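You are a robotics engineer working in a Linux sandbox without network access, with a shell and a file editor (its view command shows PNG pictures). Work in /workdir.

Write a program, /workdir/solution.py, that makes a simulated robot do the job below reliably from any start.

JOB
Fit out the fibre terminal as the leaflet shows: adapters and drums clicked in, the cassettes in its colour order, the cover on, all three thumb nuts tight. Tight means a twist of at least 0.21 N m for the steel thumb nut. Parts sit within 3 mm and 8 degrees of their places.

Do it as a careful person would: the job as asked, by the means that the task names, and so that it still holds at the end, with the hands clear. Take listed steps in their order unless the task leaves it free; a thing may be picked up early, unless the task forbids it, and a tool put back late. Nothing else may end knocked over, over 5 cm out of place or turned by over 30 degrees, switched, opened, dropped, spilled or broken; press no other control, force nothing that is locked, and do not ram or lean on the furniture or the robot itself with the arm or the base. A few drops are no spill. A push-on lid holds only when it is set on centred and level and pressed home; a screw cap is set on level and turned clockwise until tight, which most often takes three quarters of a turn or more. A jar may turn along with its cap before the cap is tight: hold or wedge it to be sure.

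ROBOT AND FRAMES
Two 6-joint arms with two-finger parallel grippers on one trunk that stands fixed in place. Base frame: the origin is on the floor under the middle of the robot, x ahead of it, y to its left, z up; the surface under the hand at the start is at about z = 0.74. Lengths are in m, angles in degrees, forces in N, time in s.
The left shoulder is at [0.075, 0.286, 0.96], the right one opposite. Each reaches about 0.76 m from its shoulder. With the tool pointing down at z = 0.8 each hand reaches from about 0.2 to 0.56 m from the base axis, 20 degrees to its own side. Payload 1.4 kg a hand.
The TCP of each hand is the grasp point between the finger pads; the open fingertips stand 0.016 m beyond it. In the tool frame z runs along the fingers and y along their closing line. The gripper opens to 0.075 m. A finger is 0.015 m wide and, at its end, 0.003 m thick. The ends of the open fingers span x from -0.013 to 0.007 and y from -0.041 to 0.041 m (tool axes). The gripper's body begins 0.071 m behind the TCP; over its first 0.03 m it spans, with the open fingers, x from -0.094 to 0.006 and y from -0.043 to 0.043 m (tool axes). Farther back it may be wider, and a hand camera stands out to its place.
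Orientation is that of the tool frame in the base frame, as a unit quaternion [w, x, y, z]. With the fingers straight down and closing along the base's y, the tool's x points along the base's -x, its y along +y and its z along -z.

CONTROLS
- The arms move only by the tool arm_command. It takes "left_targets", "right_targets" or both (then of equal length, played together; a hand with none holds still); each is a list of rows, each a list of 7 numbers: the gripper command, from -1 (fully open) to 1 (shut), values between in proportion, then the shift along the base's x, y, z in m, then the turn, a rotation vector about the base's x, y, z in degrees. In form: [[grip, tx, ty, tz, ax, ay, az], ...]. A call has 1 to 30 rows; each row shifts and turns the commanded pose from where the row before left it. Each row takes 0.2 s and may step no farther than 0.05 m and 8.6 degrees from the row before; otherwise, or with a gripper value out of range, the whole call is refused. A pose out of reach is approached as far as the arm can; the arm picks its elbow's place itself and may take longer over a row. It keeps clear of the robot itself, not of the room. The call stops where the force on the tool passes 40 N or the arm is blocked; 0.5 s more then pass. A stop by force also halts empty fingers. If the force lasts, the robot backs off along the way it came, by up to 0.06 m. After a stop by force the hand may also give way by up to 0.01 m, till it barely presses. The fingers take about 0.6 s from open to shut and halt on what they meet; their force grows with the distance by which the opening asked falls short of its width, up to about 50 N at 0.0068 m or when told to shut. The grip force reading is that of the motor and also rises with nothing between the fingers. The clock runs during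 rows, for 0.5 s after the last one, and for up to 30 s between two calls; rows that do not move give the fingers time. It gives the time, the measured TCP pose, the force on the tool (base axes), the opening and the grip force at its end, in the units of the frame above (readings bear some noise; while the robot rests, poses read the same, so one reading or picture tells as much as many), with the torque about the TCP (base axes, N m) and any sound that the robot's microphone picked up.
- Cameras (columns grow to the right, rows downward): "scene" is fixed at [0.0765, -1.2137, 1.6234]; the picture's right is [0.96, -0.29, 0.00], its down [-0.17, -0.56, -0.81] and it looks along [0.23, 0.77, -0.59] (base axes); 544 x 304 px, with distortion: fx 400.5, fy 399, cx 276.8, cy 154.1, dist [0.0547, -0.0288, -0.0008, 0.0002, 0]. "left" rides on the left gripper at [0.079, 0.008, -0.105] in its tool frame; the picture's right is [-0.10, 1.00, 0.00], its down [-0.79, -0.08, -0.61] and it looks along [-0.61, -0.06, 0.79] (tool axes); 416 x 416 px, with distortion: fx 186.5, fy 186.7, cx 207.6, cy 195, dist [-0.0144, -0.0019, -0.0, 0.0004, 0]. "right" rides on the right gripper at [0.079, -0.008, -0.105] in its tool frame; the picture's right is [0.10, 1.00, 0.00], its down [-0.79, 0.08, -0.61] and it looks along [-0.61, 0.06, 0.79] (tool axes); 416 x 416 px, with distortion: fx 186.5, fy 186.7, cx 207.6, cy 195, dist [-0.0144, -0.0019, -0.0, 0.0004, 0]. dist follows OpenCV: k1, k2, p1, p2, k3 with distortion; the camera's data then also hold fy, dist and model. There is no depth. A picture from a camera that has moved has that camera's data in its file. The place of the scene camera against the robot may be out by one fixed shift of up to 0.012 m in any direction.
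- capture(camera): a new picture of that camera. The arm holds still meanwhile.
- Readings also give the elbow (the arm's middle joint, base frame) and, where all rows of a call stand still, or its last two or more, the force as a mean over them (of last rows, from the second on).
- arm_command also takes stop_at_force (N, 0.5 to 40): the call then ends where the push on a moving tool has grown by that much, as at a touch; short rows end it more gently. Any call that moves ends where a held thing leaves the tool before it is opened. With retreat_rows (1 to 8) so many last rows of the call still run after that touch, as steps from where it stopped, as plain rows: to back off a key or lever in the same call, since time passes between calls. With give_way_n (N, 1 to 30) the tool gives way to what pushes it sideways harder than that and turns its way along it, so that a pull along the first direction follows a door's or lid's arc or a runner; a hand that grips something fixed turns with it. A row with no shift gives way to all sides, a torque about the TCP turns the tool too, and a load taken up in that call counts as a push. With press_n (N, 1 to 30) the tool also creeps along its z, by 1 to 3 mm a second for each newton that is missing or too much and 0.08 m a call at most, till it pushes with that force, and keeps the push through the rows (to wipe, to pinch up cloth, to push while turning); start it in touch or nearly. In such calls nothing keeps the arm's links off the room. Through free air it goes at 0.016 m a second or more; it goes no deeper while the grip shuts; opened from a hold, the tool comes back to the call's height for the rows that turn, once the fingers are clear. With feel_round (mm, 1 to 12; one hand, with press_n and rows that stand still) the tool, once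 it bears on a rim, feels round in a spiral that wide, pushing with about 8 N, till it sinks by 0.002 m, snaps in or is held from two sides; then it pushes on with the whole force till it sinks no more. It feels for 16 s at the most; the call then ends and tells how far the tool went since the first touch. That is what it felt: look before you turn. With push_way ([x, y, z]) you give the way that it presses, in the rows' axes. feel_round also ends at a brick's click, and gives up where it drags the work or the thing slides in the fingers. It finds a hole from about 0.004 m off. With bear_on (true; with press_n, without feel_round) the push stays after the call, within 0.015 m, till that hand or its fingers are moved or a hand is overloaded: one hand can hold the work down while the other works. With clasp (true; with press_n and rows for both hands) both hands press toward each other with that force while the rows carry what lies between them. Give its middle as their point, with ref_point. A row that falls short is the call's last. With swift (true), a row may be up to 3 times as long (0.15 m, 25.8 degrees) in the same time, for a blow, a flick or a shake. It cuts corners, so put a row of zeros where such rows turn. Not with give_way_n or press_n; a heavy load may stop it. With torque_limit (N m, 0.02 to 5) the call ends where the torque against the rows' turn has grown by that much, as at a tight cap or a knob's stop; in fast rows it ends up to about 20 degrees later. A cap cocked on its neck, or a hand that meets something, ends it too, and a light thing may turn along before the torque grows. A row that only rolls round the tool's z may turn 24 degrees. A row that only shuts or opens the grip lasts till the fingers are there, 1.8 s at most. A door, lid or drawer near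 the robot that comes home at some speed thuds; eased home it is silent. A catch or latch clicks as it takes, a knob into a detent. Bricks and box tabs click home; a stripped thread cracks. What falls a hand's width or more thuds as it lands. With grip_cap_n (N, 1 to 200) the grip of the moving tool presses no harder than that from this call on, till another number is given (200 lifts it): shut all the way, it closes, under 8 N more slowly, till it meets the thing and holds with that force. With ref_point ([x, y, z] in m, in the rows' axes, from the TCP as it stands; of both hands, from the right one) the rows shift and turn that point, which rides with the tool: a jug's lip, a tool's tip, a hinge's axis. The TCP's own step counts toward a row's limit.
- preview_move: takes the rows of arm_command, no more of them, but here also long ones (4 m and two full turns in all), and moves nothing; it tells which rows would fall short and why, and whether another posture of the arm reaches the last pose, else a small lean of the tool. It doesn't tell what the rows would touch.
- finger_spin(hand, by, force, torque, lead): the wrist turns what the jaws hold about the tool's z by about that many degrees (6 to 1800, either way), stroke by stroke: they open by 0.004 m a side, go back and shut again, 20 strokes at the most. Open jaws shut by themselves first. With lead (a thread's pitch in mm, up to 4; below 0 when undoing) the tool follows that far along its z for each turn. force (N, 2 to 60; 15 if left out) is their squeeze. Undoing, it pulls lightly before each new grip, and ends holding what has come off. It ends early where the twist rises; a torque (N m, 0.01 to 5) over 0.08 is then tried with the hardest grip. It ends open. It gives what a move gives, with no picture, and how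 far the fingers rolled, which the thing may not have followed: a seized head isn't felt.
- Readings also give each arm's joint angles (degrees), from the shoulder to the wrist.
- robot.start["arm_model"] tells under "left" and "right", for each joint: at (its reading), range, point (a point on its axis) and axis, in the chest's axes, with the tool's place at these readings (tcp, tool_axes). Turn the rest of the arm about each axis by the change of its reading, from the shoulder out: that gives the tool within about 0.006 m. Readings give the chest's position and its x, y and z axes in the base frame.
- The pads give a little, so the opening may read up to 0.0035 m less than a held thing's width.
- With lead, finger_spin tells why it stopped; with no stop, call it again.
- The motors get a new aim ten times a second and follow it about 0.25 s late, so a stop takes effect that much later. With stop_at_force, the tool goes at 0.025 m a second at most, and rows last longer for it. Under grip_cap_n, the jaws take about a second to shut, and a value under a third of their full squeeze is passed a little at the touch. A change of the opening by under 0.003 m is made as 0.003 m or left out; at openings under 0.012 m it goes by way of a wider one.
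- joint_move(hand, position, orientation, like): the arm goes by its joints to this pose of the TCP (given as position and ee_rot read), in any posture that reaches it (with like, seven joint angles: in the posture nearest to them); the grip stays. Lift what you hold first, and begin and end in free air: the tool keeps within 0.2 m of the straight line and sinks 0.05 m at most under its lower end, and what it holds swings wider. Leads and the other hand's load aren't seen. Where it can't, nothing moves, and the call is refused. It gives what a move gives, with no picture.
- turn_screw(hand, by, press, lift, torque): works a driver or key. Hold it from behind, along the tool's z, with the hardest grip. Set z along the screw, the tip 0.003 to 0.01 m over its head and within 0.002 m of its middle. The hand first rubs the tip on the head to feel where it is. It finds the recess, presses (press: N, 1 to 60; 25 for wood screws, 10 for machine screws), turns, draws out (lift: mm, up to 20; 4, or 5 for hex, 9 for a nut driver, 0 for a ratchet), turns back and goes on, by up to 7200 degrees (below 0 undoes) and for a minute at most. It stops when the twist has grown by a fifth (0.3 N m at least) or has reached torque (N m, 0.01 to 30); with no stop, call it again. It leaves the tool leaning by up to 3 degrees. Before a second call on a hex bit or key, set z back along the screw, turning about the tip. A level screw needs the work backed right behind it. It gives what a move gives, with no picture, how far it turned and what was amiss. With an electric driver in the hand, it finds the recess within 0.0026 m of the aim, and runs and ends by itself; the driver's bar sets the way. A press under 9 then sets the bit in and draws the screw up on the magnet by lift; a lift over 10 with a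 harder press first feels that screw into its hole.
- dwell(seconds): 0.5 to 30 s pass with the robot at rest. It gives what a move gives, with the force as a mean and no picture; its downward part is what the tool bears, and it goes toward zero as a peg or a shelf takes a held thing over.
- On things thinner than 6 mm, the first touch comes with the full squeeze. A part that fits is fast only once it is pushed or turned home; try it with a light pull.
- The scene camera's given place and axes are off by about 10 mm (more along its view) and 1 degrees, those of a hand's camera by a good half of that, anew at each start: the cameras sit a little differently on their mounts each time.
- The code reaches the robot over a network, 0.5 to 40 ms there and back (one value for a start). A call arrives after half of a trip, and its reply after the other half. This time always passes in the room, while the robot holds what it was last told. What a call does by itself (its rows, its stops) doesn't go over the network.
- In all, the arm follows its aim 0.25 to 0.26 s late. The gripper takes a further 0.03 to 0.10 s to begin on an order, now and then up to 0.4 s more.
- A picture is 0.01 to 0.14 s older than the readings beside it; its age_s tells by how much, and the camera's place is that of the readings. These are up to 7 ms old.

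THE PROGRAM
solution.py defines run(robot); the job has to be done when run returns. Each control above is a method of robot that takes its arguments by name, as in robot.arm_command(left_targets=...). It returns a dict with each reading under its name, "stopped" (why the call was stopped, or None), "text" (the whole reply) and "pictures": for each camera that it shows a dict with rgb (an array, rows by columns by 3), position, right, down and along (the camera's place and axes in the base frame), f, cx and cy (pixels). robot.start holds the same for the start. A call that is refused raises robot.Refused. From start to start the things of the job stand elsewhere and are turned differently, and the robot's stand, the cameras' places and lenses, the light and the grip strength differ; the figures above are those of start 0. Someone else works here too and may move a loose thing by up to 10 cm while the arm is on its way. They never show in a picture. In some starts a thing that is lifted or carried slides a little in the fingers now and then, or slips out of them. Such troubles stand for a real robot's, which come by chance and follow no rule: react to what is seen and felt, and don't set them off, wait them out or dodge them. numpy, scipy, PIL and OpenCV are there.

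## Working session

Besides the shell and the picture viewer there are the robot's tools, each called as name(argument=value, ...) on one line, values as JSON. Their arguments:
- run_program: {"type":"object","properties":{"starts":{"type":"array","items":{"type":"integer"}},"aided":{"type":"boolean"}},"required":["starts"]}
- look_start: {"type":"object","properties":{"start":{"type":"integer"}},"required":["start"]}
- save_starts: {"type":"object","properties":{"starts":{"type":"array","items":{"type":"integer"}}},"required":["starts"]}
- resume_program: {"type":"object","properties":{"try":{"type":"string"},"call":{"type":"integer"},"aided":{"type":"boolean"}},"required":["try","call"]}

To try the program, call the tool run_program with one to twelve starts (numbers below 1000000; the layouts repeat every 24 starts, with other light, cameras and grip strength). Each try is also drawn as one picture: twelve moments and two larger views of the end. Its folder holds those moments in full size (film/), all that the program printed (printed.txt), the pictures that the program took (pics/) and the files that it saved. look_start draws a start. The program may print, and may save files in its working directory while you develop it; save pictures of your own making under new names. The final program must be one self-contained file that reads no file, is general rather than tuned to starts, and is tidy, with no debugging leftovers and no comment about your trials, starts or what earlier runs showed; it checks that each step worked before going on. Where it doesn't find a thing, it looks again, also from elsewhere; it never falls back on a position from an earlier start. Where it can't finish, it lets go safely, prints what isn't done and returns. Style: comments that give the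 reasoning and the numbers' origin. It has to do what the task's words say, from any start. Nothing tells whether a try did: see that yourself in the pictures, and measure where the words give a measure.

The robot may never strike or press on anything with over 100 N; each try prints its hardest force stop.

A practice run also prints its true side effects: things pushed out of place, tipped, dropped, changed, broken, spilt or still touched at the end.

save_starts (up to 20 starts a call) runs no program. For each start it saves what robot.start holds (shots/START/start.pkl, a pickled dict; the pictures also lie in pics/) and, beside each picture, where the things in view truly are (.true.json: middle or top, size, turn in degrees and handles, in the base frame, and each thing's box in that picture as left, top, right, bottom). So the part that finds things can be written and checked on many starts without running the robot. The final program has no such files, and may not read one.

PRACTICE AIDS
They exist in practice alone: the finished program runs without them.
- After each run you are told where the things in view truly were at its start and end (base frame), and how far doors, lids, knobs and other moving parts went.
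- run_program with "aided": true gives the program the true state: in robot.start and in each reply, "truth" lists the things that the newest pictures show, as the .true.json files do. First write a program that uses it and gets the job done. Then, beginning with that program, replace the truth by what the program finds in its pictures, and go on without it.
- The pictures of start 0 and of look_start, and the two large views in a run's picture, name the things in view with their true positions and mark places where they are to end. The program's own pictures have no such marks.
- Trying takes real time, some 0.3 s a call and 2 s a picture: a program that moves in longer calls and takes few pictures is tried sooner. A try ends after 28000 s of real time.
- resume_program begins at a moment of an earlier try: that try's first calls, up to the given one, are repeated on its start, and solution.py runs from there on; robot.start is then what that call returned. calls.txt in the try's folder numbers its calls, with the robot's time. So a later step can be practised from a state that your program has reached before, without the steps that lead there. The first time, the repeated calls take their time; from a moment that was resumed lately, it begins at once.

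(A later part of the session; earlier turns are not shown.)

```bash
cd /workdir; head -270 src/g_hands*
```

```text
# ---------------------------------------------------------------- handling

Grip = namedtuple("Grip", "cost arm hold heading blockers")
GAPE, RELEASE = 14, 9  # how much wider than a part the jaws open to take it, and to leave it
# The jaws fix a part but for a slide between the pads and a pitch about their closing line.
# Spreads in level axes at the pads: for fitting a picture, and of what is likely to be the case.
BETWEEN_PADS = np.array([8, 0.4, 8, 0.5 * DEG, 15 * DEG, 1 * DEG])
AS_TAKEN = np.array([2, 0.5, 1, 0.3 * DEG, 1.2 * DEG, 0.5 * DEG])
AS_BEFORE = np.array([0.3, 0.2, 0.5, 0.2 * DEG, 1 * DEG, 0.2 * DEG])
SLID = np.array([2, 0.5, 6, 0.3 * DEG, 12 * DEG, 0.5 * DEG])
SEATED = np.array([0.4, 0.4, 5, 2 * DEG, 2 * DEG, 1 * DEG])
TIGHT = 0.35  # N m: the 0.21 asked for, and a margin for the joints' friction
OVER_POSTS = 86  # a part's underside at this height clears all of the open housing


def tool_for(grip, pose):
    return pose @ flat(0, 0, grip.heading) @ grip.hold.pose


def tip_height(tool):
    return apply(tool, FINGERTIPS)[..., 2].min(-1)


class Handling(Bench):
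    """The motions: take, put down, fit, press, screw, rake and slide."""

    def __init__(self, robot):
        super().__init__(robot)
        self.lost_at = None  # where a part that is missing was last
        self.housing_in_doubt = False
        self.taken_from = None  # where the part in hand lay
        self.engaged = None  # the seat that it has touched

    # ---- seeing what is at hand

    def refind(self, shot, thing, reach):
        """Take a loose part's pose from this picture. One that is not there is forgotten."""
        pose, sureness = self.sight(shot, thing.kind, thing.pose, reach, self.screens(thing))
        DEV('refind', thing.kind.name, DEV.six(step_to(thing.pose, pose)), sureness)  #dbg
        if sureness < 0.4:
            self.mirages.append(thing)
            self.lose(thing, "is not where it was")
        thing.pose = pose

    def lose(self, thing, why):
        self.forget(thing)
        self.lost_at = thing.pose[:3, 3] * [1, 1, 0]
        raise Trouble(f"the {thing.kind.name} {why}")

    def refind_neighbours(self, shot, thing):
        """Places from different pictures disagree by up to 15 mm, too much for the fingers' room."""
        for other in self.loose + [self.strip]:
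            if other is not thing and other.gap(thing.kind, thing.pose[None])[0] < 45:
                pose, sureness = self.sight(shot, other.kind, other.pose, 14, self.screens(other))
                if sureness > 0.55 and apart(pose, thing.pose) > 15:
                    other.pose = pose

    def check_grip(self, arm, shot):
        """Find the held part in a picture; it may have slid in the fingers or out of them."""
        if arm.opening < arm.hold.width - 7:
            self.dropped(arm)
        kind, fresh = arm.thing.kind, arm.seen is None
        pads = frame([0, 0, 8], pointing(0, arm.hold.tilt * DEG).T)
        part = inverse(pads) @ (arm.grip if fresh else arm.seen)
        spread = [step_to(part, nudged(np.eye(4), step) @ part) for step in np.diag(BETWEEN_PADS)]

        def search(xs, zs, pitches):
            x, z, pitch = mesh(xs, zs, np.multiply(pitches, DEG))
            poses = shot.tool @ pads @ frame(np.c_[x, 0 * x, z], rot(1, pitch)) @ part
            pose, share = shot.search(kind.shape, poses, spread, tries=2)
            change = step_to(np.eye(4), inverse(shot.tool @ pads) @ pose @ inverse(part))
            return share - 0.006 * np.linalg.norm(change[:3]) - 0.002 * abs(change[4]) / DEG, change, pose

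        near = search(span(4, 0.7) if fresh else [0], [0], [0])
        far = search(span(12, 1), span(10, 2), span(6, 1.5) if kind is COVER else span(24, 4))
        merit, change, pose = far if far[0] > near[0] + 0.05 else near
        DEV.fit(shot, kind.name, pose, merit, 'grip')  #dbg
        if merit > 0.35:
            step = self.believed(change, kind, (inverse(pads) @ arm.mount)[:3, 3], AS_TAKEN if fresh else AS_BEFORE)
            DEV('grip', kind.name, arm.opening, DEV.six(change), near[0], far[0], '=>', DEV.six(step))  #dbg
            move = nudged(pads, step) @ inverse(pads)
            arm.grip, arm.seen = move @ arm.grip, inverse(shot.tool) @ pose if fresh else move @ arm.seen
        else:  #dbg
            DEV('grip unseen', kind.name, arm.opening, near[0], far[0])  #dbg
        arm.thing.pose = arm.load

    @staticmethod
    def believed(change, kind, sight, usual):
        """The likeliest true step behind one that a picture shows: a usual one or, once in twenty, a slide.

        A picture places a part to 0.5 mm across the line of sight; its distance and tilt
        it judges by the outline, and so the worse the smaller the part is.
        """
        noise = np.diag(np.repeat([0.5, 45 * DEG / kind.radius], 3) ** 2)
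        noise[:3, :3] += np.outer(sight, sight) / (sight @ sight) * (0.5 + 70 / kind.radius) ** 2
        options = []
        for spread, odds in ((usual, 1), (SLID, 0.05)):
            total = noise + np.diag(spread ** 2)
            pull = np.linalg.solve(total, change)
            options.append((change @ pull + np.linalg.slogdet(total)[1] - 2 * np.log(odds), spread ** 2 * pull))
        return min(options, key=lambda option: option[0])[1]

    def dropped(self, arm):
        thing = arm.thing
        thing.pose, arm.thing, arm.weight = arm.load, None, 0.0
        self.lose(thing, "has left the fingers")

    def check_housing(self, shot, reach, others=()):
        """Take the housing's pose as this arm sees it, so that the arm's own errors drop out."""
        pose = self.sight_housing(shot, reach, others)
        if pose is None:
            self.housing_in_doubt = True
            raise Trouble("the housing is not where it was")
        self.set_housing(pose)

    def observe(self, arm, reach):
        """Measure the held part and the housing in one picture."""
        shot = self.look(arm)
        self.check_grip(arm, shot)
        self.check_housing(shot, reach, [(arm.thing.kind.shape, arm.load)])
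        DEV.truly(self, arm)  #dbg
        return shot

    # ---- taking and putting down

    def take(self, thing, grip):
        arm, hold, kind = grip.arm, grip.hold, thing.kind
        opening = min(hold.width + GAPE, WIDEST)
        near = kind.height - hold.tip + 5
        self.travel(arm, raised(tool_for(grip, thing.pose), near + 40), opening)
        for reach in (24, 6):
            shot, before = self.look(arm), thing.pose
            self.refind(shot, thing, reach)
            if reach > 6:
                self.refind_neighbours(shot, thing)
            # A round part, or one turned by half a turn, may come back with another heading.
            grip = grip._replace(heading=grip.heading + self.same_heading(kind, before, thing.pose))
            tool = tool_for(grip, thing.pose)
            if arm.leeway(tool) < -4 or self.clearance(arm, tool[None], opening, self.obstacles())[0] < -2:
                raise Trouble(f"the {kind.name} cannot be taken as planned")
            arm.settle(raised(tool, near), (1.5, 1.5, 2.5), 3)
        # The fingertips feel for the table, or the cover's top, which pictures place less well.
        ground = thing.pose[2, 3] + LID if kind is COVER else 0
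        sunk, error = raised(tool, ground - tip_height(tool)), 0
        if self.clearance(arm, sunk[None], opening, self.obstacles(thing))[0] > -1:
            arm.touch(raised(sunk, -1))
            error = np.clip(tip_height(arm.tool) - ground + 0.5, -7, 7)
        if tool[2, 3] - sunk[2, 3] > 0.5:
            arm.settle(raised(tool, error), (2, 2, 1), 3)
        part = raised(thing.pose @ flat(0, 0, grip.heading), error)
        self.grasp(arm, thing, hold, part)
        DEV('took', kind.name, 'error', error, arm.opening, DEV.six(step_to(inverse(hold.pose), arm.grip)))  #dbg
        arm.line(raised(arm.goal, 35 + 40 * (tip_height(tool) > 14 and kind is not COVER)))
        self.check_grip(arm, self.look(arm))

    @staticmethod
    def same_heading(kind, before, after):
        turn = yaw_of(before) - yaw_of(after)
        return turn if kind.round else np.pi * np.round(turn / np.pi)

    def grasp(self, arm, thing, hold, part):
        """Shut the jaws on a part at this pose. They centre it and turn it square to them."""
        arm.jaws(SHUT, grip_cap_n=200)
        if abs(arm.opening - hold.width + 1) > 5:
            arm.jaws(hold.width + GAPE)
            arm.line(raised(arm.goal, 40))
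            self.lose(thing, "was not gripped properly")
        ideal = inverse(hold.pose)
        free = [0, 1, 1, 1, 0, 0] if hold.turn else [1, 0, 1, 0, 1, 0]
        arm.grip = nudged(ideal, step_to(ideal, inverse(arm.tool) @ part) * free)
        arm.thing, arm.hold, arm.seen, thing.held = thing, hold, None, True
        arm.weight = 2.0 * (thing.kind is COVER)
        self.taken_from, self.engaged = levelled(part), None

    def let_go(self, arm, seat=None):
        """Open, on the table or on a seat, and rise clear of the part."""
        thing, arm.weight = arm.thing, 0.0
        thing.pose, thing.held, arm.thing = levelled(arm.load), False, None
        if seat:
            self.assign(seat, thing)
        arm.jaws(arm.hold.width + (RELEASE if seat else GAPE))
        arm.line(raised(arm.goal, thing.kind.height - arm.hold.tip + 35))

    def put(self, arm, pose):
        """Stand the held part on the table."""
        thing = arm.thing
        self.travel(arm, raised(pose @ inverse(arm.grip), 45))
        self.check_grip(arm, self.look(arm))
        tool = pose @ inverse(arm.grip)
        arm.settle(raised(tool, 12), (3, 3, 3), 2)
        arm.touch(raised(tool, -2), 2)
        self.let_go(arm)
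        self.refind(self.look(arm), thing, 12)

    # ---- fitting

    def place_of(self, seat, heading):
        return self.housing.pose @ seat.pose @ flat(0, 0, heading)

    def over(self, seat, grip, height=0.0):
        """The tool pose that has the held part so high over its seat."""
        return raised(self.place_of(seat, grip.heading) @ inverse(grip.arm.grip), height)

    def offset(self, seat, grip):
        return step_to(self.place_of(seat, grip.heading), grip.arm.load)

    def bring(self, seat, grip):
        """Carry the held part to above the housing, and check that it can go down from there."""
        arm, high = grip.arm, max(OVER_POSTS - seat.pose[2, 3], seat.depth + 22)
        self.travel(arm, self.over(seat, grip, high))
        self.observe(arm, 15)
        tool = self.over(seat, grip)
        room = self.clearance(arm, tool[None], arm.hold.width + RELEASE, self.obstacles())[0]
        if arm.leeway(tool) < 0 or room < -2.5:
            DEV('cannot', arm.leeway(tool), room)  #dbg
            raise Trouble(f"the {seat.name} cannot be fitted as it is held")
        arm.settle(self.over(seat, grip, high - 8), (2, 2, 3), 2)

    def land(self, seat, grip, aside=0.0):
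        """Measure again from just above the guides, and set the part on them, so far aside
        along the tool's x, which pictures judge least well."""
        def tool(height):
            return self.over(seat, grip, seat.depth + height) @ frame([aside, 0, 0])

        grip.arm.settle(tool(6), tries=2)
        self.observe(grip.arm, 5)
        grip.arm.settle(tool(5), tries=2)
        self.engaged = seat
        grip.arm.touch(tool(-3), 2 if seat.kind is NUT else 3)
        DEV('landed', DEV.six(self.offset(seat, grip)), 'depth', seat.depth)  #dbg

    def fit(self, seat, grip):
        """Bring the held part to its seat, ease it into the guides, and press it home."""
        arm = grip.arm

        def height():
            return self.offset(seat, grip)[2]

        self.bring(seat, grip)
        entered = max(seat.depth - 5.5, 2.5)
        for _ in range(5):
            self.land(seat, grip)
            if height() > entered:
                self.anchor(arm, seat, grip.heading)
            for force, sense in ((1.5, 1), (2.2, -1), (2.9, 1)):
                if height() > entered:
                    self.wiggle(arm, self.over(seat, grip, min(height(), seat.depth) - 3), force, sense)
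                    DEV('wiggled', DEV.six(self.offset(seat, grip)))  #dbg
            if height() <= entered:
                self.observe(arm, 2.5)
                DEV('inside', DEV.six(self.offset(seat, grip)))  #dbg
                if height() <= entered + 1.5 and np.hypot(*self.offset(seat, grip)[:2]) < 3:
                    break
        else:
            raise Trouble(f"the {seat.name} does not enter its guides")
        arm.touch(self.over(seat, grip))
        if height() > 3.5 and seat.push:
            self.wiggle(arm, self.over(seat, grip, -4), 2.5, 1)
        clicked = self.press(arm, self.over(seat, grip), seat.push)
        self.let_go(arm, seat)
        self.inspect(arm, seat)
        seat.fast = seat.fast and clicked

    def anchor(self, arm, seat, heading):
        """A part that rests on its guides is at a known height, which a picture judges less
        well than its direction; so it is moved along the line of sight to that height."""
        place = self.place_of(seat, heading)
        eye = apply(inverse(place), self.observe(arm, 2.5).pose[:3, 3])
```

```bash
cd /workdir; tail -n +271 src/g_hands*
```

```text
        place = self.place_of(seat, heading)
        seen = apply(inverse(place), arm.load[:3, 3])
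        rest = seat.depth - 0.3
        if -2 < seen[2] - rest < 7 and (seat.kind not in CASSETTES or seen[2] > rest - 1):
            seen = eye + (seen - eye) * (rest - eye[2]) / (seen[2] - eye[2])
            arm.grip = inverse(arm.tool) @ frame(apply(place, seen), arm.load[:3, :3])
        DEV('rested', DEV.six(step_to(place, arm.load)))  #dbg

    def wiggle(self, arm, tool, force, sense):
        """Push down with 3 N while a sideways force goes round twice and the part turns a
        little to and fro. This overcomes friction, and the guides' bevels do the rest."""
        centre = frame((tool @ arm.grip)[:3, 3])
        aims = []
        for i, way in enumerate(np.tile(circle(6)[::sense], (2, 1))):
            turn = 0 if arm.thing.kind.round else np.sin(i * np.pi / 2) * min(1.5 * DEG, 1.5 / arm.thing.kind.radius)
            aims.append(arm.aim_for(centre @ flat(0, 0, turn) @ inverse(centre) @ tool, force * way - 3 * UP))
        arm.goal = tool
        arm.play(aims + [arm.aim_for(tool, -3 * UP)])

    def press(self, arm, tool, push):
        """Press with the given force or, without one, harder and harder till it clicks."""
        arm.heard, arm.goal = "", tool
        try:
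            for force in [push] if push else (15, 21, 26, 30, 34, 37):
                arm.line(tool, force, stride=12)
                DEV('push', force, (arm.tool - tool)[:3, 3], arm.force, arm.heard)  #dbg
                if "snap" in arm.heard:
                    break
            arm.line(tool, 1.5, stride=25)
        except Trouble as trouble:
            DEV('press stopped', trouble, arm.heard)  #dbg
            if arm.thing and arm.opening < arm.hold.width - 7:
                self.dropped(arm)
        return bool(push) or "snap" in arm.heard

    def on_seat(self, shot, seat):
        """How far off its seat a picture shows a part, and the share of its edges that agree."""
        thing = seat.thing
        others = self.screens(thing) + [(HOUSING.shape, self.housing.pose)]
        heights = np.arange(-1, seat.depth + 2)[:, None]
        pose, share = shot.search(seat.kind.shape, raised(thing.pose, heights), SEATED, others)
        DEV.fit(shot, seat.kind.name, pose, share, 'seated')  #dbg
        return step_to(thing.pose, pose), share

    def inspect(self, arm, seat):
        """Check that a part sits on its seat, if need be from two more sides; it is fast if it is also right down.

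        Seated parts show over 0.6 of their edges, tipped ones under 0.45.
        """
        seat.fast, share = False, None
        for turn in (None, 50, -50):
            shot = self.look(arm) if turn is None else self.look_at(arm, seat.thing.pose[:3, 3], 190, turn)
            pose = self.sight_housing(shot, 7.5 if turn is None else 15)
            if pose is not None:
                self.set_housing(pose)
                miss, share = self.on_seat(shot, seat)
                DEV('INSPECT', seat.name, DEV.six(miss), share)  #dbg
                self.set_housing(levelled(pose))
                if share > 0.53:
                    seat.fast = miss[2] < 2.5
                    return
        if share is None:
            self.housing_in_doubt = True
            raise Trouble("the housing is not where it was")
        self.lose(seat.thing, "is not on its seat")

    def poke(self, seat, arm, tool):
        """Press a part home with the shut fingertips; tool is in the axes of the housing."""
        self.travel(arm, raised(self.housing.pose @ tool, OVER_POSTS - tip_height(tool)), 30)
        self.check_housing(self.look(arm), 15)
        arm.settle(raised(self.housing.pose @ tool, 25), (2, 2, 3), 2)
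        self.check_housing(self.look(arm), 5)
        arm.settle(raised(self.housing.pose @ tool, 10), opening=SHUT)
        arm.touch(self.housing.pose @ tool)
        clicked = self.press(arm, self.housing.pose @ tool, seat.push)
        arm.line(raised(arm.goal, 40), opening=60)
        self.inspect(arm, seat)
        return clicked

    # ---- thumb nuts

    def stroke(self, seat, grip):
        """The headings about the grip's own that are in reach and clear, in clockwise order."""
        headings = grip.heading - span(105, 7.5) * DEG
        tools = self.place_of(seat, headings) @ grip.hold.pose
        room = self.clearance(grip.arm, tools, grip.hold.width + GAPE, self.obstacles(seat.thing))
        bad = (grip.arm.leeway(tools) < 6) | (room < -0.5)
        middle = len(headings) // 2
        bad[middle - 3:middle + 4] = False
        runs = np.cumsum(bad)
        DEV('stroke', headings[(runs == runs[middle]) & ~bad][[0, -1]] / DEG, grip.heading / DEG, grip.hold.tilt)  #dbg
        return headings[(runs == runs[middle]) & ~bad]

    def twirl(self, seat, arm, headings, pose, down=0.0, **options):
        """Turn the whole hand about the stud; pose is the tool's on the seat, at heading zero."""
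        tools = self.place_of(seat, headings) @ pose
        arm.goal = tools[-1]
        arm.play([arm.aim_for(tool, -down * UP) for tool in tools], **options)

    def start_thread(self, seat, grip):
        """Set the held nut on its stud and turn it till a light pull no longer lifts it off."""
        arm, headings = grip.arm, self.stroke(seat, grip)[-16:]
        first, last = grip._replace(heading=headings[0]), grip._replace(heading=headings[-1])
        self.bring(seat, first)
        for aside in (0, 0, 1.5, -1.5, 3, -3):
            self.land(seat, first, aside)
            pose = frame([0, 0, seat.depth - 3]) @ inverse(arm.grip) @ frame([aside, 0, 0])
            self.wiggle(arm, self.place_of(seat, headings[0]) @ pose, 1.2, 1)
            self.twirl(seat, arm, headings, pose, 3)
            DEV('turned', DEV.six(self.offset(seat, last)))  #dbg
            # Asking for 14 mm more pulls with 4 N at most, which is less than the housing weighs.
            arm.line(self.over(seat, last, seat.depth + 14))
            self.observe(arm, 5)
            DEV('pulled', DEV.six(self.offset(seat, last)), arm.force, arm.wrench[:3])  #dbg
            if self.offset(seat, last)[2] < seat.depth + 3:
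                break
            self.twirl(seat, arm, headings[::-1], raised(pose, 17))
        else:
            raise Trouble(f"the {seat.name} does not take its thread")
        arm.touch(self.over(seat, last, seat.depth - 2), 0)
        self.let_go(arm, seat)

    def screw(self, seat, grip):
        """Run a nut down, and tighten it. Its thread is 6.5 mm long, with a pitch of 1 mm.

        On the way down the jaws squeeze so lightly that they slip when the nut arrives.
        """
        arm, hold = grip.arm, grip.hold
        headings, pose, wide = self.stroke(seat, grip), raised(hold.pose, 2), hold.width + 12

        def surround(heading):
            self.travel(arm, raised(self.place_of(seat, heading) @ pose, 40), wide)
            self.follow_nut(self.look(arm), seat, 15)
            arm.settle(self.place_of(seat, heading) @ pose, (1.5, 1.5, 2), 3)

        def turn(headings, squeeze, torque, down=0.0):
            """Whether the twist grew by so much (N m) on the way."""
            arm.jaws(SHUT, grip_cap_n=squeeze)
            if abs(arm.opening - hold.width + 1) > 5:
                arm.jaws(wide)
                self.lose(seat.thing, "is not on its stud")
            try:
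                if down:
                    arm.line(arm.goal, down, stride=12)
                self.twirl(seat, arm, headings, pose, down, torque_limit=torque)
                if down:
                    arm.line(arm.goal, stride=12)
            except Stopped as stop:
                DEV('turn stopped', stop, yaw_of(inverse(self.place_of(seat, headings[0]) @ pose) @ arm.tool) / DEG)  #dbg
                return "torque" in str(stop)
            finally:
                DEV('turn', squeeze, arm.opening, arm.moment[2], arm.wrench[[0, 1, 2, 5]])  #dbg
                arm.jaws(wide)
            return False

        surround(headings[0])
        for _ in range(int(seat.turns * 2 * np.pi / np.ptp(headings)) + 1):
            turn(headings, 8, 0.15)
            seat.turns = max(seat.turns - np.ptp(headings) / (2 * np.pi), 0.5)
            if not arm.in_step:
                break
            self.twirl(seat, arm, headings[::-1], pose)
            self.follow_nut(self.look(arm), seat, 5)
        # One degree a row, or the late stop would add much to the twist. The push keeps
        # the housing from turning along.
        start = grip.heading + 15 * DEG
        surround(start)
        tight = turn(start - np.arange(30) * 1.0 * DEG, 200, TIGHT, 14)
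        DEV.nut(self, seat, grip, surround, turn, start, tight)  #dbg
        arm.line(raised(arm.goal, 35))
        self.inspect(arm, seat)
        seat.fast = seat.fast and tight

    def follow_nut(self, shot, seat, reach):
        """The housing may creep under the strokes. Where too little of it shows, it
        will do that the nut is still seen on its place."""
        pose = self.sight_housing(shot, reach)
        if pose is not None:
            self.set_housing(pose)
            DEV('height', DEV.six(self.on_seat(shot, seat)[0])[2])  #dbg
        elif self.on_seat(shot, seat)[1] < 0.5:
            self.housing_in_doubt = True
            raise Trouble("the housing is not where it was")

    # ---- sliding things on the table

    def rake(self, thing, arm, tool, shift):
        """Press the shut fingertips on a part, and draw it along by so much."""
        self.travel(arm, raised(tool, 45), 50)
        point = apply(inverse(thing.pose), apply(tool, TIP[:3, 3]))
        before = thing.pose
        self.refind(self.look(arm), thing, 24)
        after = thing.pose @ flat(0, 0, self.same_heading(thing.kind, before, thing.pose))
        tool = moved(tool, apply(after, point) - apply(before, point))
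        arm.settle(raised(tool, 14), (2, 2, 3), 3, opening=SHUT)
        down = 7 if thing.kind is COVER else 3
        arm.touch(raised(tool, -1), down)
        length = np.linalg.norm(shift)
        tools = [moved(tool, shift * share - UP) for share in np.linspace(0, 1, int(length / 8) + 2)]
        arm.goal = tools[-1]
        # The table rubs with about half the load.
        arm.play([arm.aim_for(pose, down * (0.5 * shift / length - UP)) for pose in tools])
        DEV('raked', thing.kind.name, shift, DEV.six(step_to(arm.goal, arm.tool)))  #dbg
        arm.goal = arm.tool
        arm.line(raised(arm.goal, 45))
        self.forget(thing)
        self.lost_at = thing.pose[:3, 3] + shift

    def slide(self, grip, path):
        """Take the housing by a wall and slide it through these poses."""
        arm = grip.arm
        self.travel(arm, raised(tool_for(grip, self.housing.pose), OVER_POSTS - 16), grip.hold.width + 20)
        for reach, height in ((15, 26), (5, 0)):
            self.check_housing(self.look(arm), reach)
            if apart(self.housing.pose, path[0]) > 20:
                raise Trouble("the housing has moved")
            arm.settle(raised(tool_for(grip, self.housing.pose), height), (2, 2, 2), 3)
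        arm.jaws(SHUT, grip_cap_n=200)
        held = inverse(self.housing.pose) @ arm.tool
        if arm.opening < grip.hold.width + 4:
            goal = path[-1]
            try:
                self.drag(arm, held, path)
                # The housing trails the soft arm, so the aim is set beyond by what is still missing.
                for _ in range(2):
                    now = levelled(arm.tool @ inverse(held))
                    DEV('slid', DEV.xyw(path[0]), DEV.xyw(path[-1]), DEV.xyw(now), arm.opening, arm.wrench)  #dbg
                    further = goal @ inverse(now) @ path[-1]
                    if 6 < misplaced(now, path[-1]) < 30 and arm.leeway(further @ held) > -5:
                        self.drag(arm, held, [goal, further])
                        goal = further
            finally:
                self.set_housing(levelled(arm.tool @ inverse(held)))
            arm.goal = arm.tool
            arm.line(arm.goal)
        arm.jaws(grip.hold.width + 20)
        arm.line(raised(arm.goal, OVER_POSTS - 16))
        self.check_housing(self.look(arm), 25)
        self.set_housing(levelled(self.housing.pose))

    def drag(self, arm, held, path):
        """Friction at the housing's four corners, 4.5 N in all, is in part made up for in advance."""
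        feet, aims = HOUSING.corners[::2], []
        for a, b in zip(path, path[1:]):
            ways = apply(b, feet) - apply(a, feet)
            forces = 2.5 / 4 * ways / (np.linalg.norm(ways, axis=1, keepdims=True) + 1)
            for pose in (between(a, b, share) for share in (1 / 3, 2 / 3, 1)):
                tool = raised(pose, self.housing.pose[2, 3]) @ held
                twist = np.cross(apply(pose, feet) - tool[:3, 3], forces)[:, 2].sum()
                aims.append(arm.aim_for(tool, forces.sum(0), twist))
        arm.play(aims)
```

```bash
cd /workdir; head -250 src/h_plan*
```

```text
# ---------------------------------------------------------------- planning
#
# Ways to do a thing are compared by cost. One unit is about what ten degrees of
# tilt, 10 mm less leeway or 1.5 mm less room add to the risk.

STAGING, CLEARING = 5.0, 6.0  # costs of putting a part down on the way, and of moving another aside
SPARE = 7  # leeway that fitting needs: the two arms see a place up to so many mm apart


def effort(arm, hold, tools, spare=0.0):
    """Cost of these tool poses for the arm alone; infinite with less than spare leeway."""
    leeway = np.minimum(arm.leeway(tools), arm.leeway(raised(tools, 45)) + 12) - spare
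    cost = abs(hold.tilt - 8) / 10 + 1.5 * hold.rough + np.maximum(20 - leeway, 0) / 10
    return np.where(leeway > 0, cost, np.inf)


def crowding(room):
    return np.where(room > 0, 0.7 * np.maximum(4 - room, 0), np.inf)


def over_stroke(costs):
    """A nut needs strokes of 60 degrees about a heading, and is sooner done with 120."""
    def worst(steps):
        return np.max([np.roll(costs, i, -1) for i in range(-steps, steps + 1)], 0)

    return np.minimum(worst(2) + 1.5, worst(4))


def fitting_holds(kind):
    return [hold for hold in kind.holds if not hold.rough and hold.tilt <= (16 if kind is NUT else 35)]


class Job(Handling):
    """Decides, again after every action, what brings the leaflet's next step nearer."""

    def __init__(self, robot):
        super().__init__(robot)
        self.steps = leaflet_steps()
        self.pokes = Counter()
        self.fitters = {}  # kinds that only these arms can get hold of
        self.errand = None  # a part that the housing has made way for, and the housing as it stood
        self.refusal = robot.Refused
        self.surveys_due = 2
        self.unrest, self.chance = 0, np.random.default_rng(0)

    def varied(self, costs):
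        """After setbacks the costs get a random share, so that the same attempt is not repeated."""
        return costs + 0.8 * min(self.unrest, 4) * self.chance.random(np.shape(costs))

    def open_steps(self):
        steps = [[seat for seat in step if not seat.fast] for step in self.steps]
        return [step for step in steps if step]

    # ---- grips

    def rated(self, arm, tools, opening, costs, own=None, ignored=()):
        """These costs with those of the hand's surroundings, and the loose things in its way."""
        costs, good, blockers = costs.copy(), np.flatnonzero(np.isfinite(costs)), defaultdict(list)
        movable = [thing for thing in self.loose if thing is not own and thing not in ignored]
        room = self.clearance(arm, tools[good], opening, self.obstacles(*movable, *ignored))
        good, room = good[room > 0], room[room > 0]
        costs[np.setdiff1d(np.arange(len(costs)), good)] = np.inf
        for thing in movable:
            if len(good) and apart(tools[good], thing.pose).min() < thing.kind.radius + 150:
                free = self.clearance(arm, tools[good], opening, [thing])
                room = np.where(free > 0, np.minimum(room, free), room)
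                for i in good[free <= 0]:
                    blockers[i].append(thing)
                    costs[i] += CLEARING
        costs[good] += crowding(room)
        return costs, blockers

    def grips(self, holds, pose, gape, own=None, spare=0.0, strokes=False, ignored=()):
        """The best grip for each arm and hold on a part at this pose, the cheapest first."""
        found = []
        for arm, hold in itertools.product(self.arms, holds):
            tools = pose @ hold.poses
            costs = effort(arm, hold, tools, spare)
            costs, blockers = self.rated(arm, tools, min(hold.width + gape, WIDEST), costs, own, ignored)
            costs = over_stroke(costs) if strokes else costs
            costs = self.varied(costs + abs(backward(arm.shoulder, tools)[0][:, 5]) / (120 * DEG))
            i = costs.argmin()
            if np.isfinite(costs[i]):
                found.append(Grip(costs[i], arm, hold, hold.headings[i], blockers[i]))
        return sorted(found, key=lambda grip: grip.cost)

    def picks(self, thing):
        return self.grips(thing.kind.holds, thing.pose, GAPE, thing)

    def fits(self, seat):
        return self.grips(fitting_holds(seat.kind), self.place_of(seat, 0), RELEASE,
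                          spare=SPARE, strokes=seat.kind is NUT, ignored=[seat.thing])

    # ---- moving parts about

    def free_spots(self, thing, keep_clear=()):
        """Poses on the table with room for a part, and a cost for being tight or far."""
        kind = thing.kind
        yaws = [0] if kind.round else np.arange(0, 180, 22.5) * DEG
        spots = flat(*mesh(np.arange(self.table[0][0] + 30, 640, 25), span(620, 25), yaws))
        spots = spots[self.on_table(kind, spots) > (-20 if kind is COVER else 15)]
        for old in thing.former + [thing.pose] * (not thing.held):
            spots = spots[(apart(spots, old) > 30) | (abs(wrapped(yaw_of(spots) - yaw_of(old), np.pi)) * (not kind.round) > 15 * DEG)]
        room = np.full(len(spots), 80.0)
        for other in self.obstacles(thing) + list(keep_clear):
            room = np.minimum(room, other.gap(kind, spots))
            spots, room = spots[room > 14], room[room > 14]
        return spots, self.varied(np.maximum(45 - room, 0) / 12 + apart(spots, thing.pose) / 400)

    def best_spot(self, thing, picks, fits, keep_clear=()):
        """The cheapest (cost, pick, pose) to put a part down so that one of the fits can follow, or
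        at least so that their arm can fetch it. Without fits, either arm should be able to."""
        spots, base = self.free_spots(thing, keep_clear)
        own = [fit.arm for fit in fits] or self.arms
        nexts = [(fit.arm, fit.hold, fit.cost) for fit in fits]
        nexts += [(arm, hold, 2 * STAGING * bool(fits)) for arm in set(own) for hold in thing.kind.holds[1:len(TILTS)]]
        efforts, checked = {}, {}

        def hoped(arm, hold):
            if (arm, hold) not in efforts:
                efforts[arm, hold] = effort(arm, hold, spots[:, None] @ hold.poses, spare=8)
            return efforts[arm, hold].min(1)

        def actual(arm, hold, i):
            if (arm, hold, i) not in checked:
                costs, blockers = self.rated(arm, spots[i] @ hold.poses, hold.width + GAPE + 4, efforts[arm, hold][i], ignored=[thing])
                costs[list(blockers)] = np.inf
                checked[arm, hold, i] = costs.min(), hold.headings[costs.argmin()]
            return checked[arm, hold, i]

        # Reach alone gives a least cost for all at once; the room for the hand is checked from the best on.
        firsts = np.array([pick.cost + base + hoped(pick.arm, pick.hold) for pick in picks])
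        seconds = np.array([extra + hoped(arm, hold) for arm, hold, extra in nexts])
        best = (np.inf, None, None)
        for _ in range(600 if len(spots) else 0):
            totals = firsts.min(0) + seconds.min(0)
            i = totals.argmin()
            if totals[i] >= best[0] - 0.3:
                break
            a, b = firsts[:, i].argmin(), seconds[:, i].argmin()
            cost, heading = actual(picks[a].arm, picks[a].hold, i)
            firsts[a, i] = picks[a].cost + base[i] + cost
            seconds[b, i] = nexts[b][2] + actual(*nexts[b][:2], i)[0]
            if firsts[a, i] + seconds[b, i] < best[0]:
                best = (firsts[a, i] + seconds[b, i], picks[a], spots[i] @ flat(0, 0, heading))
        return best

    def best_rake(self, thing):
        """The cheapest (cost, arm, tool, shift, blockers) to draw a part towards an arm."""
        kind, options = thing.kind, []
        for arm in self.arms:
            home = (arm.shoulder - thing.pose[:3, 3]) * [1, 1, 0]
            heading, distance = np.arctan2(-home[1], -home[0]), np.linalg.norm(home)
            points = apply(thing.pose, kind.handles)
            point = points[np.argmax(points @ home)]
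            yaw, tilt, roll = mesh(heading + span(20, 20) * DEG, np.arange(10, 59, 8) * DEG, span(84, 28) * DEG)
            tools = frame(R=pointing(yaw, tilt, roll)) @ inverse(TIP)
            tools = moved(tools, point - np.outer(tip_height(tools), UP))
            for turn, length in itertools.product(span(60, 20) * DEG, (45, 90, 135)):
                shift = rot(2, turn) @ home * length / distance
                gain = min(distance - np.linalg.norm(home - shift), distance - 480)
                swept = self.trail(thing, point, shift)
                hit = [t for t in self.obstacles(thing) if t.gap(kind, swept).min() < min(8, t.gap(kind, swept[:1])[0] - 2)]
                if gain < 15 or not set(hit) <= set(self.loose) or self.on_table(kind, swept).min() < 0:
                    continue
                leeway = np.minimum(arm.leeway(tools), arm.leeway(moved(tools, shift)))
                costs = np.where(leeway > 0, tilt / DEG / 15 + np.maximum(15 - leeway, 0) / 8, np.inf)
                costs[np.argsort(costs)[12:]] = np.inf
                blockers = defaultdict(list)
                for share in (0, 0.5, 1):
                    costs, more = self.rated(arm, raised(moved(tools, share * shift), 4), SHUT, costs, ignored=[thing])
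                    for i, things in more.items():
                        blockers[i] += things
                i = costs.argmin()
                options.append((self.varied(costs[i] + CLEARING * len(hit) - gain / 25), arm, tools[i], shift, hit + blockers[i]))
        return min(options, key=lambda option: option[0], default=(np.inf,) * 5)

    @staticmethod
    def trail(thing, point, shift):
        """Poses of a part that is drawn by a point: it trails behind like a cart."""
        poses, count = [thing.pose], int(np.linalg.norm(shift) / 9)
        for _ in range(count):
            lever = (point - poses[-1][:3, 3]) * [1, 1, 0]
            turn = np.cross(lever, shift / count)[2] / (lever @ lever + 0.6 * thing.kind.radius ** 2)
            poses.append(frame(point + shift / count) @ flat(0, 0, turn) @ frame(-point) @ poses[-1])
            point = point + shift / count
        return np.array(poses)

    def transfer(self, thing, fits=(), keep_clear=(), waiting=()):
        """One action towards having the part at a better place. Those waiting for that
        are not moved for it in turn."""
        waiting = {thing, *waiting}
        picks = [pick for pick in self.picks(thing) if not waiting & set(pick.blockers)]
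        cost, pick, spot = self.best_spot(thing, picks, fits, keep_clear) if picks else (np.inf, None, None)
        if pick and not pick.blockers:
            DEV('PLAN stage', thing.kind.name, pick.arm.name, pick.hold.tilt, DEV.xyw(thing.pose), '->', DEV.xyw(spot), cost)  #dbg
            thing.former.append(thing.pose)
            self.errand = self.errand if self.errand and self.errand[0].kind is not thing.kind else None
            self.take(thing, pick)
            return self.put(pick.arm, spot)
        if picks and not pick and fits:
            # There is no room to pass it over, so the housing comes to an arm that can take it.
            self.fitters[thing.kind] = {pick.arm for pick in picks}
            return self.relocate()
        cost, arm, tool, shift, blockers = self.best_rake(thing)
        if np.isfinite(cost) and not blockers and thing.pose[2, 3] < 2:
            DEV('PLAN rake', thing.kind.name, arm.name, DEV.xyw(thing.pose), shift, DEV.xyw(tool)[4], cost)  #dbg
            return self.rake(thing, arm, tool, shift)
        blockers = pick.blockers if pick else [t for t in blockers if t not in waiting] if np.isfinite(cost) else []
        if blockers:
            way = [Thing(thing.kind, moved(thing.pose, share * (0 if pick else shift))) for share in (0, 0.5, 1)]
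            return self.transfer(blockers[0], (), [*keep_clear, *way], waiting)
        home = (min(SHOULDERS.values(), key=lambda s: abs(s[1] - thing.pose[1, 3])) - thing.pose[:3, 3]) * [1, 1, 0]
        way = [Thing(thing.kind, moved(thing.pose, home * length / np.linalg.norm(home))) for length in (0, 60, 120, 180)]
        if min(t.gap(HOUSING, self.housing.pose[None])[0] for t in way) > 70:
            self.mirages.append(thing)
            self.lose(thing, "is out of reach")
        self.errand = (thing, Thing(HOUSING, self.housing.pose))
        self.relocate(away_from=way)

    # ---- moving the housing

    def seat_costs(self, seat, poses):
        """Cost of fitting a seat with the housing at each pose, with leeway to spare."""
        seats = list(itertools.takewhile(lambda other: other is not seat, itertools.chain(*self.steps)))
        around_it = [Thing(HOUSING, np.eye(4))] + [Thing(other.kind, other.pose) for other in seats]
        best = np.full(len(poses), np.inf)
        for arm, hold in itertools.product(self.fitters.get(seat.kind, self.arms), fitting_holds(seat.kind)):
            tools = seat.pose @ hold.poses
            crowded = crowding(self.clearance(arm, tools, hold.width + RELEASE, around_it) - 0.3)
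            # A part on the other arm's side has to be passed over, which for the cover takes much room.
            if all(t.pose[1, 3] * arm.side < -130 for t in self.loose if t.kind is seat.kind):
                crowded += STAGING * (3 if seat.kind is COVER else 0.7)
            near = np.flatnonzero(apart(poses @ seat.pose, frame(arm.shoulder)) < 540 + 3.5 * hold.tilt)
            for part in np.array_split(near, len(near) // 500 + 1):
                costs = np.full((len(part), len(tools)), np.inf)
                usable = np.isfinite(crowded)
                costs[:, usable] = effort(arm, hold, poses[part, None] @ tools[usable], 2 * SPARE) + crowded[usable]
                best[part] = np.minimum(best[part], (over_stroke(costs) if seat.kind is NUT else costs).min(1))
        return best

    def housing_paths(self):
        """Cheapest ways (mm) to slide the housing to the poses of a grid about its own."""
        x, y, yaw = *self.housing.pose[:2, 3], yaw_of(self.housing.pose)
        xs, ys, yaws = x + span(200, 16), y + span(340, 20), yaw + np.arange(36) * 10 * DEG
        poses = flat(*np.meshgrid(xs, ys, yaws, indexing="ij"))
        toll = np.where(self.on_table(HOUSING, poses) > -15, 1.0, np.inf)
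        for thing in self.fixtures + self.loose:
```

```bash
cd /workdir; tail -n +251 src/h_plan*
```

```text
            now = thing.gap(HOUSING, self.housing.pose[None])[0]
            # The footprint repeats after half a turn.
            room = np.stack([thing.gap(HOUSING, row[:, :18].reshape(-1, 4, 4)).reshape(-1, 18) for row in poses])
            room = np.tile(room, 2)
            price = np.inf if thing in self.fixtures else 25 if thing.kind is COVER else 6
            toll += np.where(room < min(8, now - 1), price, np.maximum(20 - room, 0) / 30)
        index = np.arange(toll.size).reshape(toll.shape)
        padded = np.pad(np.pad(index, ((1, 1), (1, 1), (0, 0)), "edge"), ((0, 0), (0, 0), (1, 1)), "wrap")
        links = []
        for i, j, k in itertools.product(range(3), repeat=3):
            to = padded[i:i + len(xs), j:j + len(ys), k:k + len(yaws)]
            cost = (1 + np.linalg.norm(np.multiply([i - 1, j - 1, k - 1], [16, 20, 26]))) * toll.ravel()[to]
            good = np.isfinite(cost + toll) & (to != index)
            links.append(np.c_[cost[good], index[good], to[good]])
        cost, a, b = np.vstack(links).T
        start = index[len(xs) // 2, len(ys) // 2, 0]
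        lengths, before = csgraph.dijkstra(csr_matrix((cost, (a, b)), (toll.size,) * 2), indices=start, return_predecessors=True)
        return poses.reshape(-1, 4, 4), lengths, before

    def choose_place(self, poses, lengths, away_from):
        """The pose for the housing that serves the most of the steps to come, soonest."""
        nodes = np.argsort(lengths)[:min(np.isfinite(lengths).sum(), 7000)]
        if away_from:
            room = np.min([thing.gap(HOUSING, poses[nodes]) for thing in away_from], 0)
            nodes = nodes[room > np.clip(room[0] + 40, 30, 75)]
        steps = self.open_steps()
        if len(steps) > 1 and steps[-2][0].kind is COVER:  # with the cover on, the walls cannot be held
            steps[-2:] = [steps[-2] + steps[-1]]
        scores, alive = self.varied(lengths[nodes] / 80), np.arange(len(nodes))
        for n, step in enumerate(steps):
            if not len(alive):
                break
            costs = np.array([self.seat_costs(seat, poses[nodes[alive]]) for seat in step])
            served = np.isfinite(costs).all(0)
            if n == 0 and not away_from:
                scores[alive] += np.where(served, 0, np.where(np.isfinite(costs).any(0), 10, np.inf))
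            alive = alive[served]
            scores[alive] += costs[:, served].mean(0) / 4 - 2
        scores[alive] -= 4
        scores[lengths[nodes] == 0] = np.inf
        if not np.isfinite(scores).any():
            self.fitters.clear()
            raise Trouble("there is no better place for the housing")
        DEV('PLAN place', DEV.xyw(self.housing.pose), '->', DEV.xyw(poses[nodes[scores.argmin()]]), lengths[nodes[scores.argmin()]], 'all' * (scores.argmin() in alive), len(nodes))  #dbg
        return nodes[scores.argmin()]

    def relocate(self, away_from=None):
        """Slide the housing to a better place, clearing the way and changing grips as needed."""
        poses, lengths, before = self.housing_paths()
        node = self.choose_place(poses, lengths, away_from)
        path = [node]
        while before[path[0]] >= 0:
            path.insert(0, before[path[0]])
        path = poses[path]
        lane = [Thing(HOUSING, pose) for pose in path[::2]] + [Thing(HOUSING, path[-1])]
        for _ in range(16):
            path = path[misplaced(path, self.housing.pose).argmin():]
            ahead = np.array([self.housing.pose, *path[min(1, len(path) - 1):]])
            self.complete_stock()
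            hit = [t for t in self.loose if t.gap(HOUSING, ahead).min() < min(5, t.gap(HOUSING, ahead[:1])[0] - 2)]
            if not hit:
                grip, count = self.best_slide(ahead)
                hit = grip.blockers
            if hit:
                self.transfer(hit[0], keep_clear=lane, waiting=[self.housing])
            else:
                DEV('PLAN slide', grip.arm.name, grip.hold.tilt, count, len(ahead))  #dbg
                self.slide(grip, ahead[:count])
                if count == len(ahead):
                    return

    def best_slide(self, path):
        """The grip on the housing that serves best along the path, and for how many of its poses."""
        options = []
        for arm, hold in itertools.product(self.arms, BY_HANDLE if self.covered else HOUSING.holds):
            for heading, pose in zip(hold.headings, hold.poses):
                tools = path @ pose
                inside = [t for t in self.obstacles() if t.seat or t is self.housing]
                room = self.clearance(arm, tools[:1], hold.width + 20, inside)
                costs = effort(arm, hold, tools, spare=8) + crowding(room)
                count = int(np.isfinite(costs).cumprod().sum())
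                if count > 1:
                    costs, blockers = self.rated(arm, tools[:count], hold.width + 20, costs[:count], ignored=inside)
                    count = int(np.isfinite(costs).cumprod().sum())
                    count = min([i for i in blockers if i > 1] + [count])
                if count > 1:
                    # A pull or push through the middle turns the housing least against the pads.
                    way = (path[count - 1] - path[0])[:2, 3]
                    lever = (tools[0] - path[0])[:2, 3]
                    skew = abs(lever[0] * way[1] - lever[1] * way[0]) / (np.linalg.norm(way) + 40)
                    cost = self.varied(costs[:count].mean() + skew / 50 + 8 * (1 - count / len(path)))
                    options.append((Grip(cost, arm, hold, heading, blockers[0] + blockers[1]), count))
        if not options:
            raise Trouble("the housing cannot be held")
        return min(options, key=lambda option: option[0].cost)

    # ---- the job

    def complete_stock(self):
        """Look for missing parts: where one was lost, then over the whole table."""
        if self.housing_in_doubt:
            self.seek_housing(self.nearest_arm(self.housing.pose[:3, 3]))
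            self.housing_in_doubt = False
        if self.lost_at is not None:
            place, self.lost_at = self.lost_at, None
            arm = self.nearest_arm(place)
            for turn in (0, 60, -60):
                if self.missing:
                    self.take_stock([self.look_at(arm, place, 260, turn)])
        while self.missing and self.surveys < self.surveys_due:
            self.take_stock(self.survey())

    def advance(self, seats):
        """One action for these seats, which may be fitted in any order."""
        self.complete_stock()
        for seat in seats:
            if seat.thing:
                return self.secure(seat)
        if self.errand:
            wanted, place = self.errand
            near = [t for t in self.loose if t.kind is wanted.kind and apart(t.pose, wanted.pose) < 200]
            if near:
                return self.transfer(min(near, key=lambda t: apart(t.pose, wanted.pose)), keep_clear=[place])
            self.errand = None
        if seats[0].kind is COVER:  # once it is on, the housing is hard to move out of the way
            for thing in self.loose:
                if thing.kind is NUT and not self.picks(thing):
                    return self.transfer(thing)
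        options, stray = [], []
        picks = {thing: self.picks(thing) for thing in self.loose if any(seat.kind is thing.kind for seat in seats)}
        if not picks:
            self.surveys_due, self.mirages = self.surveys + 1, []
            raise Trouble(f"the {seats[0].kind.name} is not to be seen")
        for order, seat in enumerate(seats):
            fits = self.fits(seat)
            if seat.kind is COVER and not all(self.fits(nut) for nut in self.steps[-1]):
                continue
            for thing in picks:
                if thing.kind is seat.kind and fits:
                    stray.append((not picks[thing], fits[0].cost, thing, fits))
                    options += [(pick.cost + fit.cost + 0.3 * order, thing, pick, seat, fit, fits)
                                for pick, fit in itertools.product(picks[thing], fits)
                                if pick.arm is fit.arm and pick.hold is fit.hold]
        if not stray:
            return self.relocate()
        if not options:
            return self.transfer(*min(stray, key=lambda option: option[:2])[2:])
        cost, thing, pick, seat, fit, fits = min(options, key=lambda option: option[0])
        if cost > 7 and self.best_spot(thing, picks[thing], fits)[0] + STAGING < cost:
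            return self.transfer(thing, fits)
        blockers = pick.blockers + fit.blockers
        if set(blockers) - {thing}:
            return self.transfer((set(blockers) - {thing}).pop(), keep_clear=[self.housing, thing], waiting=[thing])
        DEV('PLAN fit', seat.name, pick.arm.name, pick.hold.tilt, pick.cost, fit.cost)  #dbg
        self.take(thing, pick)
        (self.start_thread if seat.kind is NUT else self.fit)(seat, fit)

    def secure(self, seat):
        """Press home a part that is on its seat but has not clicked or is not right down."""
        if seat.kind is NUT:
            fits = [fit for fit in self.fits(seat) if not fit.blockers]
            return self.screw(seat, fits[0]) if fits else self.relocate()
        options = []
        for arm in self.arms:
            yaw, tilt = mesh(np.arange(0, 360, 15) * DEG, np.array([0, 8, 16, 24]) * DEG)
            tools = frame(R=pointing(yaw, tilt)) @ inverse(TIP)
            tools = seat.pose @ moved(tools, seat.kind.button - np.outer(tip_height(tools), UP))
            world = self.housing.pose @ tools
            costs = np.where(arm.leeway(world) > 0, tilt / DEG / 10 + np.maximum(20 - arm.leeway(world), 0) / 10, np.inf)
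            costs = self.varied(self.rated(arm, raised(world, 3), SHUT, costs, ignored=[seat.thing])[0])
            options.append((costs.min(), arm, tools[costs.argmin()]))
        cost, arm, tool = min(options, key=lambda option: option[0])
        if not np.isfinite(cost):
            return self.relocate()
        self.pokes[seat] += 1
        clicked = self.poke(seat, arm, tool)
        # A part that is right down and has borne the hardest push twice cannot click any more.
        seat.fast = seat.fast and (clicked or self.pokes[seat] > 1)

    def recover(self):
        """Put down whatever is held. What is caught on its seat stays there, or it would lift the housing."""
        for arm in (arm for arm in self.arms if arm.thing):
            if arm.opening < arm.hold.width - 7:
                self.dropped(arm)
            if self.engaged:
                start = arm.goal = arm.tool
                arm.line(raised(start, 17))
                DEV('test lift', arm.tool[2, 3] - start[2, 3])  #dbg
                if arm.tool[2, 3] - start[2, 3] < 7:
                    arm.line(start)
                    return self.let_go(arm, self.engaged)
                self.engaged = None
            spot = self.best_spot(arm.thing, [Grip(0, arm, arm.hold, 0, [])], ())[2]
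            self.put(arm, self.taken_from if spot is None else spot)

    def get_bearings(self):
        self.calibrate()
        shots = self.survey()
        self.map_table(shots)
        self.take_stock(shots)

    def attempt(self, action):
        """Whether the action went through without a setback."""
        try:
            action()
            return True
        except (Trouble, self.refusal) as trouble:
            print("Setback:", trouble)
            DEV('TROUBLE', trouble)  #dbg
            self.unrest += 1
            return False
        except Exception:  #dbg
            DEV.crash()  #dbg
            self.unrest += 1  #dbg

    def work(self):
        """Go on till all is done, or till 30 actions in a row have brought no part home."""
        if not any(self.attempt(self.get_bearings) for _ in range(3)):
            return
        idle, done = 0, 0
        while self.open_steps() and idle < 30:
            if self.attempt(self.recover):
                self.attempt(lambda: self.advance(self.open_steps()[0]))
            count = sum(seat.fast for step in self.steps for seat in step)
            idle, self.unrest = (0, 0) if count > done else (idle + 1, self.unrest + 0.5 * (idle > 6))
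            done = max(done, count)

    def finish(self):
        """Leave nothing in the hands, and both of them clear of the work."""
        any(self.attempt(self.recover) for _ in range(3))
        for arm in self.arms:
            any(self.attempt(lambda: self.park(arm)) for _ in range(2))


def run(robot):
    robot = DEV.watch(robot)  #dbg
    job = Job(robot)
    DEV.job(job)  #dbg
    try:
        job.work()
    finally:
        job.finish()
    left = [seat.name for step in job.open_steps() for seat in step]
    print("Not done: " + ", ".join(left) if left else "The terminal is fitted out.")
    DEV.save()  #dbg
```

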